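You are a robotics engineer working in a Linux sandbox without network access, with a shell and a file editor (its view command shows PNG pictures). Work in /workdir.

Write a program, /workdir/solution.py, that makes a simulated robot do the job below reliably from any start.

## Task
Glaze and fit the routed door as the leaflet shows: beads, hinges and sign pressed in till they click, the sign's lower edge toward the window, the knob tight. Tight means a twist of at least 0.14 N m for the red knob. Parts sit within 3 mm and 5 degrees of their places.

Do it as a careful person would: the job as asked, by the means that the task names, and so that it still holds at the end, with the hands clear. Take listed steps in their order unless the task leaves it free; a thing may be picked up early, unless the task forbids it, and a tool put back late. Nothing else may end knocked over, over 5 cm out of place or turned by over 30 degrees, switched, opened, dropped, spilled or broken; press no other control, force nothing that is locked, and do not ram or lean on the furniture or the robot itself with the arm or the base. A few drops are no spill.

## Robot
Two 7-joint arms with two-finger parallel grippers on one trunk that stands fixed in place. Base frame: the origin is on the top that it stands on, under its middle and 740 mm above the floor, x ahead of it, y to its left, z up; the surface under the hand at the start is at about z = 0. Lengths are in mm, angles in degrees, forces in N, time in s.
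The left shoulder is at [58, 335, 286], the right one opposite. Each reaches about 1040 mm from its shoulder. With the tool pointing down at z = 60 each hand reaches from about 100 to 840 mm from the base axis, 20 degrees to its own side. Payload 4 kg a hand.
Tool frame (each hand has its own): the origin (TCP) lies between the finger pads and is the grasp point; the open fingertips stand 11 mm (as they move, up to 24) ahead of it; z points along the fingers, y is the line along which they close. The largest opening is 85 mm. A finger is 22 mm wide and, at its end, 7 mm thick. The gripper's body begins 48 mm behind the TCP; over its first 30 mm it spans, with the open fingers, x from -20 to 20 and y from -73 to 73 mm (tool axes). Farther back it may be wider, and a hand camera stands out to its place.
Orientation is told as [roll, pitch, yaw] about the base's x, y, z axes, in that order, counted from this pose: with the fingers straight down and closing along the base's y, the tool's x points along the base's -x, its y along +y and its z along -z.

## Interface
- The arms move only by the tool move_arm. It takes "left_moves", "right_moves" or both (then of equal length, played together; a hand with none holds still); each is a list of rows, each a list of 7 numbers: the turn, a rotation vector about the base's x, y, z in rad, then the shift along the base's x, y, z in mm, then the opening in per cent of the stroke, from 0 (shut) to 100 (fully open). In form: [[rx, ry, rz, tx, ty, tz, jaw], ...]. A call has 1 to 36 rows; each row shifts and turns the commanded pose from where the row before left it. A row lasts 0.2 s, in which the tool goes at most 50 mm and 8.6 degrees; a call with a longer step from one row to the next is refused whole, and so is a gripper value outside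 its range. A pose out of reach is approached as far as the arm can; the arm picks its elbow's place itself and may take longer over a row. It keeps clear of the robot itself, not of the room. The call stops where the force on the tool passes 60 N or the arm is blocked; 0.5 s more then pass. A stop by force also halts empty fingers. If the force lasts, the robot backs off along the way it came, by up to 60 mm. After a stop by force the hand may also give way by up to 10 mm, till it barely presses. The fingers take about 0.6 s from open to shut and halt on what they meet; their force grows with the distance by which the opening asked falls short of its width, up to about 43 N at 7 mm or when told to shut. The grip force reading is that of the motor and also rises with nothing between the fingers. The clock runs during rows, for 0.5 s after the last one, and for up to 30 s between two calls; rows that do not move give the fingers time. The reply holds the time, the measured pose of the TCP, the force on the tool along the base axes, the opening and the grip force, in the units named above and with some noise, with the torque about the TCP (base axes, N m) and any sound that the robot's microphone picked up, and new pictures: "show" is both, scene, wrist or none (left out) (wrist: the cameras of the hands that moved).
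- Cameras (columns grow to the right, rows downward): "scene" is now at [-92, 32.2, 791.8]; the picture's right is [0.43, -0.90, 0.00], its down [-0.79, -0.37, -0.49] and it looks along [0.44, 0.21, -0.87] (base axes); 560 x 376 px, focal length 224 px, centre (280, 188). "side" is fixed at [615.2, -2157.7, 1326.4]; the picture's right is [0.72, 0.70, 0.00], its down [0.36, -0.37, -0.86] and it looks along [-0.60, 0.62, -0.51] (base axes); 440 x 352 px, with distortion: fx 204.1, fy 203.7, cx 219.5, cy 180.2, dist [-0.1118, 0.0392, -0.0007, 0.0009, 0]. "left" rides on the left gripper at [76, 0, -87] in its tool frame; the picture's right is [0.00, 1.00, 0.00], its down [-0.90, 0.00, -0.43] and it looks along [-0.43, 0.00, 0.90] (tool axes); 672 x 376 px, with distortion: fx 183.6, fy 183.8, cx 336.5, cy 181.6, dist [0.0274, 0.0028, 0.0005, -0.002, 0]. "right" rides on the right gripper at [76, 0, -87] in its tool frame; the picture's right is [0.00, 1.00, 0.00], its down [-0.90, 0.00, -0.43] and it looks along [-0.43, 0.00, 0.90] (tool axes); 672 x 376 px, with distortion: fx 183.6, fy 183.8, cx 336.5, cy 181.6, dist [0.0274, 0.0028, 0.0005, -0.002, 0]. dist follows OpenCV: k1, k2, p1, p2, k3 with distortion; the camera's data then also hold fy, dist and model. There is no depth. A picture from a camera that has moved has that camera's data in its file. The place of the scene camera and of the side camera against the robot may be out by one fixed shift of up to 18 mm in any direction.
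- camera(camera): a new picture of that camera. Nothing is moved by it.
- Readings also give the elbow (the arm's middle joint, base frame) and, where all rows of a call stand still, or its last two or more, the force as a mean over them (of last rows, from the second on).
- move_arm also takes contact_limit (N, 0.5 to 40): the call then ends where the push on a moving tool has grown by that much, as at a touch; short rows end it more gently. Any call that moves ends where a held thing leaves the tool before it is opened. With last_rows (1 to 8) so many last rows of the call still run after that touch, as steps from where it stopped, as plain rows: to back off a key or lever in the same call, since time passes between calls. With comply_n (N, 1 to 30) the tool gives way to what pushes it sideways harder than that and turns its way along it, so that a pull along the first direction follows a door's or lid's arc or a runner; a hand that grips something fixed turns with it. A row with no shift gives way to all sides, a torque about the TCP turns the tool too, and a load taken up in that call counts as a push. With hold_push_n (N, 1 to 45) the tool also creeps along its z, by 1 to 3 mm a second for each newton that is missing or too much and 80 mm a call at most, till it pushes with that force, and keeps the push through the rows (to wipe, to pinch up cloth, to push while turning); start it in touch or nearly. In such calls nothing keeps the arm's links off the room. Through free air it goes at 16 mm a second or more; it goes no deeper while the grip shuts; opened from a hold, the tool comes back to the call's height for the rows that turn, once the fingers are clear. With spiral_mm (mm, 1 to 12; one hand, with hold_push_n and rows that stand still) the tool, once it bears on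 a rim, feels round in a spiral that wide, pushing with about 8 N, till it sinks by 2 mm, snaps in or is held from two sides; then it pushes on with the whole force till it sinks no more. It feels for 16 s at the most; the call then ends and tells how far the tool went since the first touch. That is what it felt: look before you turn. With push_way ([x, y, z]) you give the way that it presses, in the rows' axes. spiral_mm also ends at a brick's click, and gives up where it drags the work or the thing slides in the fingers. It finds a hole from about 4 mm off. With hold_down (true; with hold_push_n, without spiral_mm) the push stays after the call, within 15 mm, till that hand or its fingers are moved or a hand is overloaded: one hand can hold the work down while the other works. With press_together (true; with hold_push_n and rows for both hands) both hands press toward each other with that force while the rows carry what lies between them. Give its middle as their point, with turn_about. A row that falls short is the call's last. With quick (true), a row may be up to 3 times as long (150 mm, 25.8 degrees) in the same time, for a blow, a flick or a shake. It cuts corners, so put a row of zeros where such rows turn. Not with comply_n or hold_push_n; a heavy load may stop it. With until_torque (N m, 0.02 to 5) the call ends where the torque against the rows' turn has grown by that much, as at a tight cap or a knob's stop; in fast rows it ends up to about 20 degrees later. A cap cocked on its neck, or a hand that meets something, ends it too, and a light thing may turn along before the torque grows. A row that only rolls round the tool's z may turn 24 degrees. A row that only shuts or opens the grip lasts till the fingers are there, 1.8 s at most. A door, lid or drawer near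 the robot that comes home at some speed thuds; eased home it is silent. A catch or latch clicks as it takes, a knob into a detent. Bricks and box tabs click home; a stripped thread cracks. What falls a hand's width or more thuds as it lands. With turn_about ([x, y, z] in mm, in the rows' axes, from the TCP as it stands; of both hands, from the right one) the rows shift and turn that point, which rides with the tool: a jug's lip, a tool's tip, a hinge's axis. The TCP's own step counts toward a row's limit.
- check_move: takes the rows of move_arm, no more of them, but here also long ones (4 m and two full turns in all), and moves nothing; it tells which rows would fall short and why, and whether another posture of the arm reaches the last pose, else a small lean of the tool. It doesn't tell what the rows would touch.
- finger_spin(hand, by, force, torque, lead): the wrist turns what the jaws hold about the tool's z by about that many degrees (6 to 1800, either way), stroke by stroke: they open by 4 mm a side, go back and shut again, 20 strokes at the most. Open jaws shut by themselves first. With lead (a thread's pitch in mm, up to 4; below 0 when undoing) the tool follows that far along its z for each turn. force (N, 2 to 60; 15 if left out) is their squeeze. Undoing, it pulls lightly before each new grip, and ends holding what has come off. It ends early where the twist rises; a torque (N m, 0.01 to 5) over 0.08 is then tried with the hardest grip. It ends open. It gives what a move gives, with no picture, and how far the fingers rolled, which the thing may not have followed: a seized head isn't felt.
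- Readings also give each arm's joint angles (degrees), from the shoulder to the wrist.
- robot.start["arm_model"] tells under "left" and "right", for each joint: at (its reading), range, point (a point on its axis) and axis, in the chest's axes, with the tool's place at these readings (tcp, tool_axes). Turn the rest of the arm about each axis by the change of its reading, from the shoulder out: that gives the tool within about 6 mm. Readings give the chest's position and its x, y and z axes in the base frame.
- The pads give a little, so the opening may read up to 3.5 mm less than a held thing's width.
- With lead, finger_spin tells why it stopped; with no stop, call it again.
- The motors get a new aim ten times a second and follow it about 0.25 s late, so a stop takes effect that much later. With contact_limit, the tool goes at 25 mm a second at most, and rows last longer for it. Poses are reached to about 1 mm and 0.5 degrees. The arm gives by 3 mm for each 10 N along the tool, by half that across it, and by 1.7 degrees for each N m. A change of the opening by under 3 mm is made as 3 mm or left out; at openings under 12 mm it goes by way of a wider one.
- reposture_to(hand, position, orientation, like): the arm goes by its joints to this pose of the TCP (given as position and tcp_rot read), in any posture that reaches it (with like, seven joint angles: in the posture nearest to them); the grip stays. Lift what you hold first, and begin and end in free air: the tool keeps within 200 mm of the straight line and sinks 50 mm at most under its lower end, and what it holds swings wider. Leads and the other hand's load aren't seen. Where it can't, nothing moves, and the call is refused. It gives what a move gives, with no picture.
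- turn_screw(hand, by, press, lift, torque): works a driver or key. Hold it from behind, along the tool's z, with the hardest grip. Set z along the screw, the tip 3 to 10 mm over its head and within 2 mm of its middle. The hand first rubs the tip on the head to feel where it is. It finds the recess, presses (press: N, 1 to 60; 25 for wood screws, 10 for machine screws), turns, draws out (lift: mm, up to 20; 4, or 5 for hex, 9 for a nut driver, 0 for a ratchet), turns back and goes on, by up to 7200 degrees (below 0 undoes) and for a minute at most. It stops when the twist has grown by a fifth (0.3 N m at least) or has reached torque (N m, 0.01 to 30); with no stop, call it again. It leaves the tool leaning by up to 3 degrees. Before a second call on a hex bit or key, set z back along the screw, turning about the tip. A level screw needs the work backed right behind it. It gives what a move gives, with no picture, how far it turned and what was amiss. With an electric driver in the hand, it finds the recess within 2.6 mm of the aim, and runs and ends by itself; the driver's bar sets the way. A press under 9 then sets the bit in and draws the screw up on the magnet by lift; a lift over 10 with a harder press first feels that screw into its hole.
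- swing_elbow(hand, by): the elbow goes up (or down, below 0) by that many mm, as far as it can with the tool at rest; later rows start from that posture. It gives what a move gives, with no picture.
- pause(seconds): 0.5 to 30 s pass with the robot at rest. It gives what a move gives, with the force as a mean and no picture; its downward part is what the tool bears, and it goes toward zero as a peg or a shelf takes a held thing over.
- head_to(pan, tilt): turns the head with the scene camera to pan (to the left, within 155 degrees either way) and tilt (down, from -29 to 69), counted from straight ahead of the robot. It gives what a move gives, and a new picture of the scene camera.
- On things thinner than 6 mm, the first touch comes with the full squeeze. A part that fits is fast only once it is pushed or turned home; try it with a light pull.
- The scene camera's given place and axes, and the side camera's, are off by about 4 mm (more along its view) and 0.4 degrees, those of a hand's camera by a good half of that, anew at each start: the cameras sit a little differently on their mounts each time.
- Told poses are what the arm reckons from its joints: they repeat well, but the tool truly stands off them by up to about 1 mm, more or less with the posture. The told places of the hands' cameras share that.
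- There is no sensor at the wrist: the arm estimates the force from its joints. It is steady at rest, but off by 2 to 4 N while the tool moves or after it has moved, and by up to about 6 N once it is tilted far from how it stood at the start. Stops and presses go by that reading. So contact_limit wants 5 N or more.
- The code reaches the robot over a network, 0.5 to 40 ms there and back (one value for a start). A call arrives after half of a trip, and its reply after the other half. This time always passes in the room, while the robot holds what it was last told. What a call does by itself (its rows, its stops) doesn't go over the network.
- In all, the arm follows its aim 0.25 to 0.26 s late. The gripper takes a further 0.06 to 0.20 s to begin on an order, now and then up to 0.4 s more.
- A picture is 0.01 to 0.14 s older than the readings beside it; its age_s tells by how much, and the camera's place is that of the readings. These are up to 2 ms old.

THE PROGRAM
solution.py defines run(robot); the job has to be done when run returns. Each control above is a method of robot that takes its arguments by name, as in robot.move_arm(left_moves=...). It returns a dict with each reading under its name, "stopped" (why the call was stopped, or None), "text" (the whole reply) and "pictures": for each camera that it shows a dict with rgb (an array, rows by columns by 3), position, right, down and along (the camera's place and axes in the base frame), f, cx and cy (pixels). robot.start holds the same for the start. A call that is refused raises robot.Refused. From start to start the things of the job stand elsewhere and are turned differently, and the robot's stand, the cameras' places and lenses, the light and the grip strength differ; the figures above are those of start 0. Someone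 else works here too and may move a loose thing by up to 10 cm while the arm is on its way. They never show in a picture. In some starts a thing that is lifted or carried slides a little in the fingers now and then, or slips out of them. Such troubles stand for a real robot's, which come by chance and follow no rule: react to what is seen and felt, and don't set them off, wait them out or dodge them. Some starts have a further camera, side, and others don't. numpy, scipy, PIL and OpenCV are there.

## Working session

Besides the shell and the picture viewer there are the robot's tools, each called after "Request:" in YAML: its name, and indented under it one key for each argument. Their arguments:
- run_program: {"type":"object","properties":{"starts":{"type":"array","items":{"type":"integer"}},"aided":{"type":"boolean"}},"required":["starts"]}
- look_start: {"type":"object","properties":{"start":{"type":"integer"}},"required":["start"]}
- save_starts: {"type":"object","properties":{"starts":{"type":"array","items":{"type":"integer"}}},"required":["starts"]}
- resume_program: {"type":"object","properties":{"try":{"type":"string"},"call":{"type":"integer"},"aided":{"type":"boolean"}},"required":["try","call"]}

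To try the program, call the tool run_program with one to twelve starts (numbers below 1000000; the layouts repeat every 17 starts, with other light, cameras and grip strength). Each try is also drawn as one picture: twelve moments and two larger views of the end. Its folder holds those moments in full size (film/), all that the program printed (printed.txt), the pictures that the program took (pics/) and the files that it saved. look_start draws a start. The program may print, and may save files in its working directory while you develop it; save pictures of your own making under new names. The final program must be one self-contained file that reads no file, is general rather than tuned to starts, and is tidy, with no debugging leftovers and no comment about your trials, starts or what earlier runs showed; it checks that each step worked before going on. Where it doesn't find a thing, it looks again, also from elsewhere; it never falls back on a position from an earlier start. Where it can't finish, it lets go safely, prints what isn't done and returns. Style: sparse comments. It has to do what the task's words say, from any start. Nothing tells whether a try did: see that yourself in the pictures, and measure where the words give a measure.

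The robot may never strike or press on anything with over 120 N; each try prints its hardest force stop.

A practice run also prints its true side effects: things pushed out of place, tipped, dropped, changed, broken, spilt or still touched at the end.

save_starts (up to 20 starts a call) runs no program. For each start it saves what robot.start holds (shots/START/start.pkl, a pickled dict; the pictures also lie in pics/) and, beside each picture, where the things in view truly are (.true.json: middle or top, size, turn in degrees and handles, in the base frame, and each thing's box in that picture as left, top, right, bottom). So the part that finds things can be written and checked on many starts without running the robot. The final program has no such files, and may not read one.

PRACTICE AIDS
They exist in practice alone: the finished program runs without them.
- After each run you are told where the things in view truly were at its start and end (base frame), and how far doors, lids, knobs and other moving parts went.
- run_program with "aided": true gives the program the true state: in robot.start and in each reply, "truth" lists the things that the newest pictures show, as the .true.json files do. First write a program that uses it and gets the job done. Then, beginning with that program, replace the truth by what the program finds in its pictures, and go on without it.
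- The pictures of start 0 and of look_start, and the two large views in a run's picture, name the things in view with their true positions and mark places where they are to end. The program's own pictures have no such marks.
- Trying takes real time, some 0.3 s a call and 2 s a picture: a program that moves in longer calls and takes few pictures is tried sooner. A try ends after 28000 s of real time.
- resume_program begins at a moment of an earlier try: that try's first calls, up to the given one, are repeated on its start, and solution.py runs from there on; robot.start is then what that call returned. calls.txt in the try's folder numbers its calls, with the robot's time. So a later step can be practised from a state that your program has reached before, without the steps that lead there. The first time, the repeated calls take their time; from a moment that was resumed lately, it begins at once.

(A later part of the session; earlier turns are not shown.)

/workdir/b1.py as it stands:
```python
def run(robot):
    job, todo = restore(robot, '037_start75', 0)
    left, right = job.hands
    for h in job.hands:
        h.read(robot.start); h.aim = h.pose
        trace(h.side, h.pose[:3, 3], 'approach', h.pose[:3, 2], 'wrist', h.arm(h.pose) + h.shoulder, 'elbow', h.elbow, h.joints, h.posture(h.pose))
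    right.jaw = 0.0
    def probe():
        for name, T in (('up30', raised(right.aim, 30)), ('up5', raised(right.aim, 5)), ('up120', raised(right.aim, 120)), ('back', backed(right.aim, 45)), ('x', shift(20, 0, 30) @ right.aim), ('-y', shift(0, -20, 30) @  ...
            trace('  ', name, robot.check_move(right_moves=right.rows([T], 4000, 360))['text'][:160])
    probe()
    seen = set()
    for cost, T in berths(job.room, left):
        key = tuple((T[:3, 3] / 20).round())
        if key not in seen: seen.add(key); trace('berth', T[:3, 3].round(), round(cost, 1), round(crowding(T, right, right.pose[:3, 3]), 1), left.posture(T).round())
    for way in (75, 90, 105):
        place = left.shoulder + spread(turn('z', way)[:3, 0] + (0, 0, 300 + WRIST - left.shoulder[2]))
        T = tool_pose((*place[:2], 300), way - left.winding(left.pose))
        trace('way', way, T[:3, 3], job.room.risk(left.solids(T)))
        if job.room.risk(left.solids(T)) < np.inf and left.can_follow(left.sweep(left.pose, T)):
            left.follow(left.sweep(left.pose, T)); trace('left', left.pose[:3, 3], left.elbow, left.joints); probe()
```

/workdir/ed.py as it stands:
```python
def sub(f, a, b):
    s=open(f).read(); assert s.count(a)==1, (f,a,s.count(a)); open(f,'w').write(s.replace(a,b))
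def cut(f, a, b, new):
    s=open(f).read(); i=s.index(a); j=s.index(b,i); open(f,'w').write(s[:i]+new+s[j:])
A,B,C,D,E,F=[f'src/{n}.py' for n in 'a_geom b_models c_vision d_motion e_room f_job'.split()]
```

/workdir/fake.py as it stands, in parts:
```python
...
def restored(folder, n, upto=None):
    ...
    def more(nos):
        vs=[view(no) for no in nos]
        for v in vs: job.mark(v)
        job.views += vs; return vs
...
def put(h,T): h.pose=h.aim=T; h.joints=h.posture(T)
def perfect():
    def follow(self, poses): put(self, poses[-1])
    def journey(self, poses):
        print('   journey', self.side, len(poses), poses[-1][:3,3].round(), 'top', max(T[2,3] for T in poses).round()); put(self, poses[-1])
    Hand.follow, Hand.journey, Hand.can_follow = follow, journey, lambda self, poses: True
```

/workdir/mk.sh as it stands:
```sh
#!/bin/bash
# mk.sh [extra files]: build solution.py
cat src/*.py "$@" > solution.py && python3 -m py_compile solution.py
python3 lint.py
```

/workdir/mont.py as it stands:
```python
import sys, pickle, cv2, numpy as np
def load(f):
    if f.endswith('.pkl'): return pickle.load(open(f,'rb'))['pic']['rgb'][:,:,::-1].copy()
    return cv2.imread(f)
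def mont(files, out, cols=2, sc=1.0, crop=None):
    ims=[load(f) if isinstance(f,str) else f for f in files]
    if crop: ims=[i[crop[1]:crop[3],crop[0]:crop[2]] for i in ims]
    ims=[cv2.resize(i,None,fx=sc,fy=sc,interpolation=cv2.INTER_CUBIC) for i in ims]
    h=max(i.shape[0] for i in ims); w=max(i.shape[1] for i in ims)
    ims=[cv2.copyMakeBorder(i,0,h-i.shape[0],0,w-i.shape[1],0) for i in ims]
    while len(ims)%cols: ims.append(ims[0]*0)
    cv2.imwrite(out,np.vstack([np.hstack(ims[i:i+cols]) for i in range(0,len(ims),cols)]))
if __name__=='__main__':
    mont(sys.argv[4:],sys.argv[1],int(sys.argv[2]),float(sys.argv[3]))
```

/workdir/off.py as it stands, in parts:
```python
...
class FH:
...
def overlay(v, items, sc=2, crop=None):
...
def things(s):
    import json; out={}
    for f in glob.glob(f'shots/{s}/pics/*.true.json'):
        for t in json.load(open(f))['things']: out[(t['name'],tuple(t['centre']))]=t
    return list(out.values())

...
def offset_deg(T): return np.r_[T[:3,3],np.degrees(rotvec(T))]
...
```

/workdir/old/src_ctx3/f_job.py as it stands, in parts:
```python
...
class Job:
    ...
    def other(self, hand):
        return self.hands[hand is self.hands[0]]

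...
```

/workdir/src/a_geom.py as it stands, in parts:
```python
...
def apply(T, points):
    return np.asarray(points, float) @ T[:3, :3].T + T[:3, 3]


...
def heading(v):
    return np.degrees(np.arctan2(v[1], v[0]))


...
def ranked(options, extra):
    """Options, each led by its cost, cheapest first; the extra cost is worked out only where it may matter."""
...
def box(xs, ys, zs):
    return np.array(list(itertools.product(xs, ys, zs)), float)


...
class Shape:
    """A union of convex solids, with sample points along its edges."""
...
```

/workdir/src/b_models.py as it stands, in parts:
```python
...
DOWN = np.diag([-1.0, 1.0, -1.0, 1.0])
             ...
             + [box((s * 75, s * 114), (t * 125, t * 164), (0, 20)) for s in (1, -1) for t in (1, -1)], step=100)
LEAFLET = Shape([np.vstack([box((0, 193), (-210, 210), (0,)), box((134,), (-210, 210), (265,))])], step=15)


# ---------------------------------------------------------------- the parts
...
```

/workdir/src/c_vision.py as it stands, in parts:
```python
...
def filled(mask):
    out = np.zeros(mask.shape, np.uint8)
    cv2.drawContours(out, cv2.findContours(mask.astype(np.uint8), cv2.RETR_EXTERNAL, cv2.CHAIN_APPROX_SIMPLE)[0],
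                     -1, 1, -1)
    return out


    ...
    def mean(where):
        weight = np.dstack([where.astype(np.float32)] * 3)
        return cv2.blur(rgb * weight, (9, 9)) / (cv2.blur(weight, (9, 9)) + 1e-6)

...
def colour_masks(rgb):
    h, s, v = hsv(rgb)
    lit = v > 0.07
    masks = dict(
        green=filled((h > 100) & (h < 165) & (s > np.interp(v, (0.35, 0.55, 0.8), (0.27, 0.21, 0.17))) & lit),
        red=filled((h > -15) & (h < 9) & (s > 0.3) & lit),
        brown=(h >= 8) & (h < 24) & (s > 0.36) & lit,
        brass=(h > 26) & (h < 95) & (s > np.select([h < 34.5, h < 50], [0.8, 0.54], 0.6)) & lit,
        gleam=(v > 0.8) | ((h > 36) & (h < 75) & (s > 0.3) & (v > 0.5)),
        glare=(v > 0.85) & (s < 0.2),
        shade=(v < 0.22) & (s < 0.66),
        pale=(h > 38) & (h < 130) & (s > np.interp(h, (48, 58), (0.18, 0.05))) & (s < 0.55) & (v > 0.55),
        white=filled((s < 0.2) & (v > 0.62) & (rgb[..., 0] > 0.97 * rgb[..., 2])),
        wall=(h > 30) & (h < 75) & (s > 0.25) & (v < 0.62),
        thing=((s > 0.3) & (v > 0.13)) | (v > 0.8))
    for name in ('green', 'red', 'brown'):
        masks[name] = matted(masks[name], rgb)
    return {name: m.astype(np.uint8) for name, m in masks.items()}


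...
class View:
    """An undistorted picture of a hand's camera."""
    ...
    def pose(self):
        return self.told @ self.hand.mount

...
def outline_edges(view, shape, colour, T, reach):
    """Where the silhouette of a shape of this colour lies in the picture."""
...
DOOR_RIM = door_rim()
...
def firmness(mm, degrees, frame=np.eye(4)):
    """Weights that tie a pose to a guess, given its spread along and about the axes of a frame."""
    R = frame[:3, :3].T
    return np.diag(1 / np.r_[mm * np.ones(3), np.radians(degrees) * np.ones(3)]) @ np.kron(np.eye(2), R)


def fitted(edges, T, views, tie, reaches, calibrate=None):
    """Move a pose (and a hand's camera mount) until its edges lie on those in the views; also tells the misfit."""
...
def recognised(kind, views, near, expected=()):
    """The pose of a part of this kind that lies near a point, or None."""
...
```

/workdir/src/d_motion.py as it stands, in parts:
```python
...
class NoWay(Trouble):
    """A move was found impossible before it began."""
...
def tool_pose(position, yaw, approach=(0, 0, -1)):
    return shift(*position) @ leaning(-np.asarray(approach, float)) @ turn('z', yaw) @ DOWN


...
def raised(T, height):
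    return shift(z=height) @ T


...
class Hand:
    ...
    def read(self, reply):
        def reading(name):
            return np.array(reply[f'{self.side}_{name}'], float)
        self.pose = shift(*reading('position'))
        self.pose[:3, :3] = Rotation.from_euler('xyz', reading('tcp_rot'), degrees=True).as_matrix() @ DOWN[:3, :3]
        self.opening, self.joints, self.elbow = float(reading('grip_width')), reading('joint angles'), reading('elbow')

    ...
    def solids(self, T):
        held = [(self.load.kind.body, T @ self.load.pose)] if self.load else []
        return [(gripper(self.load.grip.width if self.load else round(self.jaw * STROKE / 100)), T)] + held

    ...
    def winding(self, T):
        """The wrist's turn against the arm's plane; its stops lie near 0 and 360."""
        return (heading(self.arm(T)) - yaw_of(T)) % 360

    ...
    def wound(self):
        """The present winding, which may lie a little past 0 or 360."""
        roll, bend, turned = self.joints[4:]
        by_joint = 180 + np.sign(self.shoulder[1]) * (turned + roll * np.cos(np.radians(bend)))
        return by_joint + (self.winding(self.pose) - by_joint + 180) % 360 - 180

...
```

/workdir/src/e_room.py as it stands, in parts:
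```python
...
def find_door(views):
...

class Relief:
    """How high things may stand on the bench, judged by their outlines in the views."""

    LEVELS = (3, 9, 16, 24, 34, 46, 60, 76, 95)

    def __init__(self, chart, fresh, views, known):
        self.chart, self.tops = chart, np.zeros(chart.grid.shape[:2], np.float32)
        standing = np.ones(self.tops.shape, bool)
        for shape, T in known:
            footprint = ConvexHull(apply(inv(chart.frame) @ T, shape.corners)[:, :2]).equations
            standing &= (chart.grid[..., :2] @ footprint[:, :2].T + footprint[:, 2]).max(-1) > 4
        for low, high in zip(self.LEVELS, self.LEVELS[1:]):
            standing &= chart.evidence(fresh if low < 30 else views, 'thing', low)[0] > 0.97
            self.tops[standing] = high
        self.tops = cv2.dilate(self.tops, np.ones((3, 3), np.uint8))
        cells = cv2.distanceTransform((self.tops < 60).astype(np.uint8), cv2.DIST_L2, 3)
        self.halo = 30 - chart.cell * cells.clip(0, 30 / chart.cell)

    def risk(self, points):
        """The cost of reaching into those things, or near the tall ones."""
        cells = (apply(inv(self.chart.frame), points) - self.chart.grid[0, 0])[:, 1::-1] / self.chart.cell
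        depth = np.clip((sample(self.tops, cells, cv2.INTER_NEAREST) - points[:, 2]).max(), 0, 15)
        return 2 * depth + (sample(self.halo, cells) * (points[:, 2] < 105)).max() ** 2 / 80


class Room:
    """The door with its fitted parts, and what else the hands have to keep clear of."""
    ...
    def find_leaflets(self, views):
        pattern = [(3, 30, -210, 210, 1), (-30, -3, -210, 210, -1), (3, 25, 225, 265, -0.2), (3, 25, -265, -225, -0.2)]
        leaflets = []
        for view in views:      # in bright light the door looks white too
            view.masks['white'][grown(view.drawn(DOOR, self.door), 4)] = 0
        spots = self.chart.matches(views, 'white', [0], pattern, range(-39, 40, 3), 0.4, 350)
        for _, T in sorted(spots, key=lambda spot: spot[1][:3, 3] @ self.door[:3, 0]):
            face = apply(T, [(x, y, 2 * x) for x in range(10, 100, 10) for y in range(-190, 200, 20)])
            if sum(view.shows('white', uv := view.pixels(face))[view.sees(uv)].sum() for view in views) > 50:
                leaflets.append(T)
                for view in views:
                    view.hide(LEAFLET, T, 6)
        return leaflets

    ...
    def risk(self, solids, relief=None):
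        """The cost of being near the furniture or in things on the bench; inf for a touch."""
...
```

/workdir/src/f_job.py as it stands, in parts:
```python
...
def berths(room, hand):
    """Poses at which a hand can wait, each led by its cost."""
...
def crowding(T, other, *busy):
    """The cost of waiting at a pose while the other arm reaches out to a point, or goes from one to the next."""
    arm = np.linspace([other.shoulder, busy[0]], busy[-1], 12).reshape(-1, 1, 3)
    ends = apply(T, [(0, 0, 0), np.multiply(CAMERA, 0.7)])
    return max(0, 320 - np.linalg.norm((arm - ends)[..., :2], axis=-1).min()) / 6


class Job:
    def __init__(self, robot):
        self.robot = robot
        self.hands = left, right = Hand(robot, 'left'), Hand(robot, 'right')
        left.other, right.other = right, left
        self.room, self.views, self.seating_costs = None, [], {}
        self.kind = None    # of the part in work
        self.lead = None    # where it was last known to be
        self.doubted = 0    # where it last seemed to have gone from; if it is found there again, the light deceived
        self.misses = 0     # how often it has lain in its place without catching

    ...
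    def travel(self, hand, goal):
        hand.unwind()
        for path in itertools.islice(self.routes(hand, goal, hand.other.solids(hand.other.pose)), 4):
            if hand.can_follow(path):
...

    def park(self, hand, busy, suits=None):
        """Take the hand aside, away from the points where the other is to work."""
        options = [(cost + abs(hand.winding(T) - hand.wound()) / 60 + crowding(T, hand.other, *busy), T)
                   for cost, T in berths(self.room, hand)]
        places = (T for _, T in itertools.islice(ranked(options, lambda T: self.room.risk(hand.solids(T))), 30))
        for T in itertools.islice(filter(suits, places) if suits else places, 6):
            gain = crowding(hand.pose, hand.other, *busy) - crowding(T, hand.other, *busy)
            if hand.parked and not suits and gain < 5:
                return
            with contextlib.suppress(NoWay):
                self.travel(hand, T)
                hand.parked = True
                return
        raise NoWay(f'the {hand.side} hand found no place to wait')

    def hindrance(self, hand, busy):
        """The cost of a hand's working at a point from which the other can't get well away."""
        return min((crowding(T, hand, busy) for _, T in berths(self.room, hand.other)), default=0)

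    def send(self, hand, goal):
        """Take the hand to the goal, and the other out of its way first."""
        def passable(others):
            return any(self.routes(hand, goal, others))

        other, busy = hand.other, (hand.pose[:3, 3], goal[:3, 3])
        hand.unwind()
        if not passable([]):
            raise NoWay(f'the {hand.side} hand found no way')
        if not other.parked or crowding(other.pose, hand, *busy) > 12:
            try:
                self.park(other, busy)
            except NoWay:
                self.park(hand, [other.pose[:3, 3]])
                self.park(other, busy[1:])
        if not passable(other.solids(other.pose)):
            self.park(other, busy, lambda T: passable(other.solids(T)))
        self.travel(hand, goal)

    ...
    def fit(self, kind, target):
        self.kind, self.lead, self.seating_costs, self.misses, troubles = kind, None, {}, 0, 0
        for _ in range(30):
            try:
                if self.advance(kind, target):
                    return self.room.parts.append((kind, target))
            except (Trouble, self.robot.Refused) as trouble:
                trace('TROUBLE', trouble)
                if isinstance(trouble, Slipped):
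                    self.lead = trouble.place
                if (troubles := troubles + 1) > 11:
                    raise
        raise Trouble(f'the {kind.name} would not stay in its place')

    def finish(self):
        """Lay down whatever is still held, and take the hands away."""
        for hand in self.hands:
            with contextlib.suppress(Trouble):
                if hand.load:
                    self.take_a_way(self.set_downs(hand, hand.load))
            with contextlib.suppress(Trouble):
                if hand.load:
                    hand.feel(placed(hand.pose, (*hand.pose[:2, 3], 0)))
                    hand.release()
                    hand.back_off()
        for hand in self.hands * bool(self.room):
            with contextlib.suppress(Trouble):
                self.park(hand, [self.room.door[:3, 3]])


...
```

```bash
cd /workdir && cat > e6.py <<'EOF'
from ed import *
sub(C, "white=filled((s < 0.2) & (v > 0.62) & (rgb[..., 0] > 0.97 * rgb[..., 2])),", "white=filled((s < 0.2) & (v > np.where(rgb[..., 0] > 0.97 * rgb[..., 2], 0.62, 0.8))),")
EOF
python3 e6.py; (time python3 t42.py 1.0 1.2 1.4 0.75) 2>&1 | cut -c1-260
```

```text
031_start31 1.0 (array([348., 309.]), [array([160., -95.,   3.]), array([ 185., -920.,   -0.])], [392, 627]) REF None
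037_start69 0.75 (array([251., 305.]), [array([ -30., -845.,    3.]), array([155., -30.,   0.])], [392, 627]) REF (array([250., 310.]), [array([156., -36.,  -0.]), array([ 179., -911.,   -0.])], [389, 622])
037_start70 1.4 None REF (array([350., 210.]), [array([184., -41.,   0.]), array([  334., -1005.,    39.])], [391, 620])
037_start72 1.0 (array([302., 154.]), [array([ 170., -125.,    3.])], [392, 622]) REF None
037_start72 1.4 None REF None
037_start77 1.0 (array([296., 153.]), [array([160., -55.,   3.])], [402, 632]) REF (array([300., 160.]), [array([157., -61.,   3.])], [399, 625])
037_start77 1.4 None REF (array([300., 160.]), [array([157., -61.,   3.])], [399, 625])
037_start77 0.75 (array([296., 152.]), [array([160., -55.,   3.])], [397, 632]) REF (array([300., 160.]), [array([157., -61.,   3.])], [399, 625])
bad 8 of 36

real	1m14.331s
user	1m14.191s
sys	0m1.428s
```

```bash
cd /workdir && cat > t44.py <<'EOF'
exec(open('off.py').read())
SH = [np.array([58., 335, 286]), np.array([58., -335, 286])]
d = 'runs/037_start72'
H = {s: FH(s) for s in ('left', 'right')}; vs = []
for n in (1, 2):
    r = pickle.load(open(f'{d}/v00{n}.pkl', 'rb')); vs.append(View(H[r['side']], r['pic'], r['tool'], r['opening']))
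door = find_door(vs); seen = [v.seen.copy() for v in vs]; room = Room(door, vs, SH)
ims = []
for v, s in zip(vs, seen):
    v.seen = s
    im = overlay(v, [(LEAFLET.points, T) for T in room.leaflets] + [(DOOR_RIM[0], door)], 1)
    m = v.rgb[..., ::-1].copy(); m[v.masks['white'] > 0] = (255, 255, 0)
    ims.append(np.hstack([im, m]))
cv2.imwrite('v/a.png', np.vstack(ims))
print([ (offset_deg(T)) for T in room.leaflets])
EOF
python3 t44.py
```

```text
[array([471.48,  28.87,   0.14,  -0.01,   0.  ,   2.97])]
```

View /workdir/v/a.png

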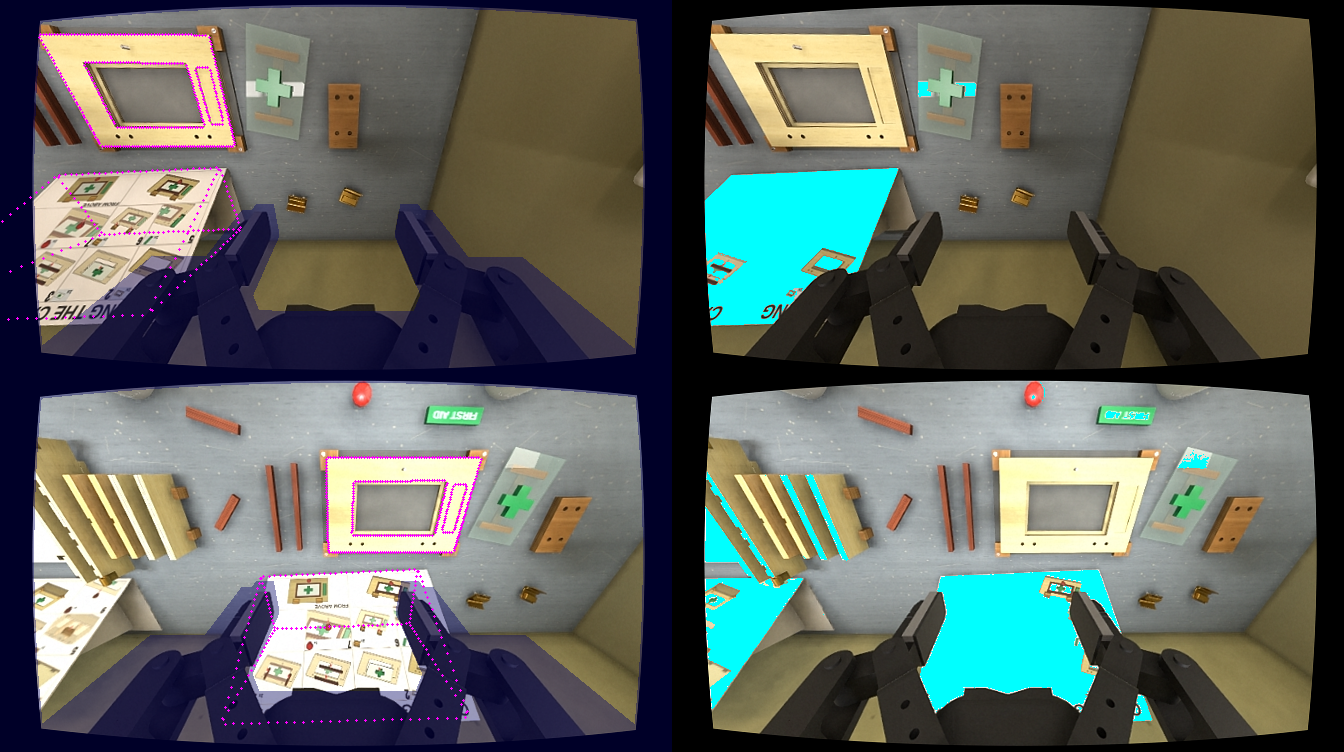

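```bash
cd /workdir && cat > t45.py <<'EOF'
exec(open('off.py').read())
import glob, re
SH = [np.array([58., 335, 286]), np.array([58., -335, 286])]
errs = []
for d in sorted(glob.glob('runs/03[147]_start*')):
    s = int(re.search(r'start(\d+)', d).group(1))
    H = {x: FH(x) for x in ('left', 'right')}; vs = []
    for n in (1, 2):
        r = pickle.load(open(f'{d}/v00{n}.pkl', 'rb')); vs.append(View(H[r['side']], r['pic'], r['tool'], r['opening']))
    door = find_door(vs); room = Room(door, vs, SH)
    true = [t for k in range(s % 17, 37, 17) for t in things(k) if t['name'] == 'leaflet']
    row = []
    for T in room.leaflets:
        c = apply(T, (96, 0, 0)); t = min(true, key=lambda t: np.linalg.norm(np.array(t['centre'][:2]) - c[:2]))
        row.append(np.r_[c[:2] - t['centre'][:2], heading(T[:2, 0]) - 90 - [v for k, v in t.items() if 'turn' in k or 'yaw' in k][0]])
    errs.append(row[0])
    if np.abs(row[0]).max() > 12 or len(row) < 2 or np.abs(row[1]).max() > 30: print(s, [r.round() for r in row])
print(np.mean(errs, 0), np.std(errs, 0), np.abs(errs).max(0))
EOF
python3 t45.py
cat > e7.py <<'EOF'
from ed import *
sub(E, '''                leaflets.append(T)
''', '''                T = fitted(page_edges, T, views, firmness((15, 15, 0.05), (0.01, 0.01, 4)), (14, 8, 4))[0]
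                leaflets.append(T)
''')
sub(E, '''class Relief:
''', '''def page_edges(view, T, reach):
    return outline_edges(view, PAGE, 'white', T, reach)


class Relief:
''')
sub(B, "step=15)\n", "step=15)\nPAGE = Shape([np.vstack([box((0, 1), (-210, 210), (0,)), box((134,), (-210, 210), (265,))])], step=10)\n")
EOF
python3 e7.py; python3 t45.py
```

```text
17 [array([-0.,  1.,  0.]), array([  15., -834.,   -6.])]
20 [array([ 1., -3., -0.]), array([  21., -954.,   -0.])]
25 [array([-1., -1.,  0.]), array([  22., -861.,    0.])]
28 [array([-3., -9., -0.]), array([  -3., -934.,   -0.])]
29 [array([-0.,  1.,  0.])]
31 [array([ 1., -6., -0.]), array([  26., -836.,   -3.])]
36 [array([ 3., -7.,  1.]), array([   6., -852.,   -2.])]
39 [array([ 0.,  1., -1.]), array([  22., -904.,   -4.])]
40 [array([ 5., -3., -0.]), array([  28., -883.,   -0.])]
44 [array([ 1., -4., -1.]), array([  16., -949.,   -4.])]
49 [array([ 3., -6.,  0.])]
30 [array([-1.,  3.,  1.]), array([  37., -972.,  -11.])]
31 [array([ 1., -6., -0.]), array([  25., -836.,   -3.])]
33 [array([ 0., -4.,  1.]), array([  26., -914.,   -5.])]
38 [array([-3., -8., -0.]), array([  15., -818.,   -6.])]
41 [array([-0., -6., -0.]), array([  49., -961.,   -0.])]
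43 [array([ 2., -6., -0.])]
48 [array([  1., -10.,  -0.]), array([  29., -860.,   -0.])]
56 [array([ 0., -1., -1.]), array([  16., -896.,   -4.])]
57 [array([ 4., -0., -0.]), array([  15., -855.,    3.])]
61 [array([-4., -6., -1.]), array([  16., -961.,   -4.])]
66 [array([ 6., -4., -0.])]
68 [array([ 6., -9., -0.]), array([  19., -889.,   -3.])]
69 [array([  1., -14.,  -0.]), array([ -5., -22.,  -0.])]
70 [array([ 1., -8.,  1.]), array([ 130., -912.,   40.])]
71 [array([-0., -3., -0.]), array([  27., -923.,   -0.])]
72 [array([  3., -27.,  -0.])]
73 [array([ 1., -1., -1.]), array([  13., -896.,   -4.])]
74 [array([ 2., -1.,  0.]), array([  23., -821.,    0.])]
75 [array([-4., -5.,  0.]), array([  47., -939.,    0.])]
76 [array([ 2., -0.,  0.]), array([  10., -855.,    3.])]
77 [array([-2., -7.,  0.])]
78 [array([-2., -8., -1.]), array([  18., -953.,   -4.])]
[ 0.81 -5.32 -0.08] [2.51 5.33 0.55] [ 6.48 27.15  1.36]
17 [array([ 1.,  1., -0.]), array([  15., -857.,   -3.])]
20 [array([ 1., -2., -0.]), array([  21., -965.,   -0.])]
25 [array([-0.,  1.,  1.]), array([  22., -844.,    1.])]
28 [array([-1., -3., -0.]), array([  -4., -906.,   -0.])]
29 [array([ 2., -1., -0.])]
31 [array([-1., -1.,  1.]), array([  25., -809.,   -3.])]
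36 [array([ 4., -4.,  0.]), array([   6., -882.,   -1.])]
39 [array([-0.,  2.,  0.]), array([  22., -874.,   -4.])]
40 [array([ 3., -2.,  0.]), array([  33., -878.,   -3.])]
44 [array([ 1.,  2., -0.]), array([  10., -931.,   -5.])]
49 [array([ 6., -9.,  1.])]
30 [array([ 1., -1., -0.]), array([  35., -942.,   -8.])]
31 [array([-1., -1.,  1.]), array([  25., -808.,   -3.])]
33 [array([ 1., -3., -0.]), array([  22., -893.,   -5.])]
38 [array([-0.,  0., -0.]), array([  15., -791.,   -4.])]
41 [array([ 2., -1.,  0.]), array([  50., -928.,    0.])]
43 [array([3., 1., 0.])]
48 [array([ 0., -4.,  1.]), array([  29., -863.,   -2.])]
56 [array([-0., -0.,  0.]), array([  12., -865.,   -4.])]
57 [array([2., 1., 0.]), array([  15., -839.,    3.])]
61 [array([-2., -3., -0.]), array([  14., -946.,   -4.])]
66 [array([ 3., -7.,  1.])]
68 [array([ 3., -2.,  0.]), array([  15., -850.,   -2.])]
70 [array([ 3., -1.,  0.]), array([  92., -899.,   40.])]
71 [array([-1., -2.,  0.]), array([  25., -894.,    0.])]
72 [array([ 3., -5., -0.])]
73 [array([2., 0., 0.]), array([  14., -870.,   -4.])]
74 [array([1., 0., 0.]), array([  18., -846.,    2.])]
75 [array([-2.,  1.,  0.]), array([  42., -921.,    0.])]
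76 [array([ 5., -0.,  0.]), array([  14., -833.,    3.])]
77 [array([-0., -6., -0.])]
78 [array([-2., -1., -0.]), array([  17., -938.,   -4.])]
[ 1.23 -1.36  0.16] [1.94 2.72 0.38] [5.77 8.89 1.  ]
```

```bash
cd /workdir && cat > e8.py <<'EOF'
from ed import *
cut(F, "    def park(self, hand, busy, suits=None):", "    def hindrance(self, hand, busy):", '''    def nuisance(self, hand, T, busy):
        """The cost of a hand's waiting at a pose while the other one goes to these poses and rises from them."""
        links = np.vstack([hand.other.links(raised(S, z)) for S in busy for z in (0, 100)])
        gap = np.linalg.norm(hand.links(T)[:, None] - links, axis=-1).min()
        return (crowding(T, hand.other, *(S[:3, 3] for S in busy)) + max(0, 150 - gap) / 2
                + 20 * sum(np.linalg.norm((T - S)[:3, 3]) < 60 for S in self.poor_berths))

    def park(self, hand, busy, suits=None):
        """Take the hand aside, away from the poses at which the other is to work."""
        options = [(cost + abs(hand.winding(T) - hand.wound()) / 60, T) for cost, T in berths(self.room, hand)]
        best = ranked(options, lambda T: self.nuisance(hand, T, busy) + self.room.risk(hand.solids(T)))
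        places = (T for _, T in itertools.islice(best, 30))
        for T in itertools.islice(filter(suits, places) if suits else places, 6):
            if hand.parked and not suits and self.nuisance(hand, hand.pose, busy) < self.nuisance(hand, T, busy) + 5:
                return
            with contextlib.suppress(NoWay):
                self.travel(hand, T)
                hand.parked = True
                return
        raise NoWay(f'the {hand.side} hand found no place to wait')

''')
sub(F, "other, busy = hand.other, (hand.pose[:3, 3], goal[:3, 3])", "other, busy = hand.other, (hand.pose, goal)")
sub(F, "if not other.parked or crowding(other.pose, hand, *busy) > 12:", "if not other.parked or self.nuisance(other, other.pose, busy) > 12:")
sub(F, "self.park(hand, [other.pose[:3, 3]])", "self.park(hand, [other.pose])")
sub(F, "self.park(hand, [self.room.door[:3, 3]])", "self.park(hand, [self.room.door @ DOWN])")
sub(F, "        self.kind = None    # of the part in work\n", "        self.poor_berths = []   # where a hand was waiting when the other found no way\n        self.kind = None        # of the part in work\n")
sub(F, "self.lead = None    # where", "self.lead = None        # where")
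sub(F, "self.doubted = 0    # where it last seemed to have gone from; if it is found there again, the light deceived", "self.doubted = 0        # where it last seemed to have gone from; if it is found there again, the light deceived")
sub(F, "self.misses = 0     # how", "self.misses = 0         # how")
sub(F, '''        self.kind, self.lead, self.seating_costs, self.misses, troubles = kind, None, {}, 0, 0
''', '''        self.kind, self.lead, self.seating_costs, self.poor_berths = kind, None, {}, []
        self.misses = troubles = 0
''')
sub(F, '''                    self.lead = trouble.place
''', '''                    self.lead = trouble.place
                if isinstance(trouble, NoWay):
                    self.poor_berths += [hand.pose for hand in self.hands if hand.parked]
''')
EOF
python3 e8.py; cat > t46.py <<'EOF'
exec(open('fake.py').read())
job, (kind, target), more = restored('037_start75', 0); perfect()
left, right = job.hands
views = more([11, 12, 13]); put(left, views[-1].tool); left.parked = False
part = recognised(kind, views, np.array([231, 428, 10.]))
r = pickle.load(open('runs/037_start75/v014.pkl', 'rb'))
t = time.time(); job.send(right, r['tool']); print(time.time() - t)
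for T in (left.pose, tool_pose((476, 570, 330), 90)):
    print(T[:3, 3], job.nuisance(left, T, [r['tool']]))
EOF
python3 t46.py; ./mk.sh dev.py
```

```text
   journey left 19 [141. 631. 190.] top 190.0
   journey right 28 [226. 415.  77.] top 300.0
0.4429323673248291
[140.54 630.84 190.  ] 25.22487663131502
[476. 570. 330.] 50.71849739378629
```

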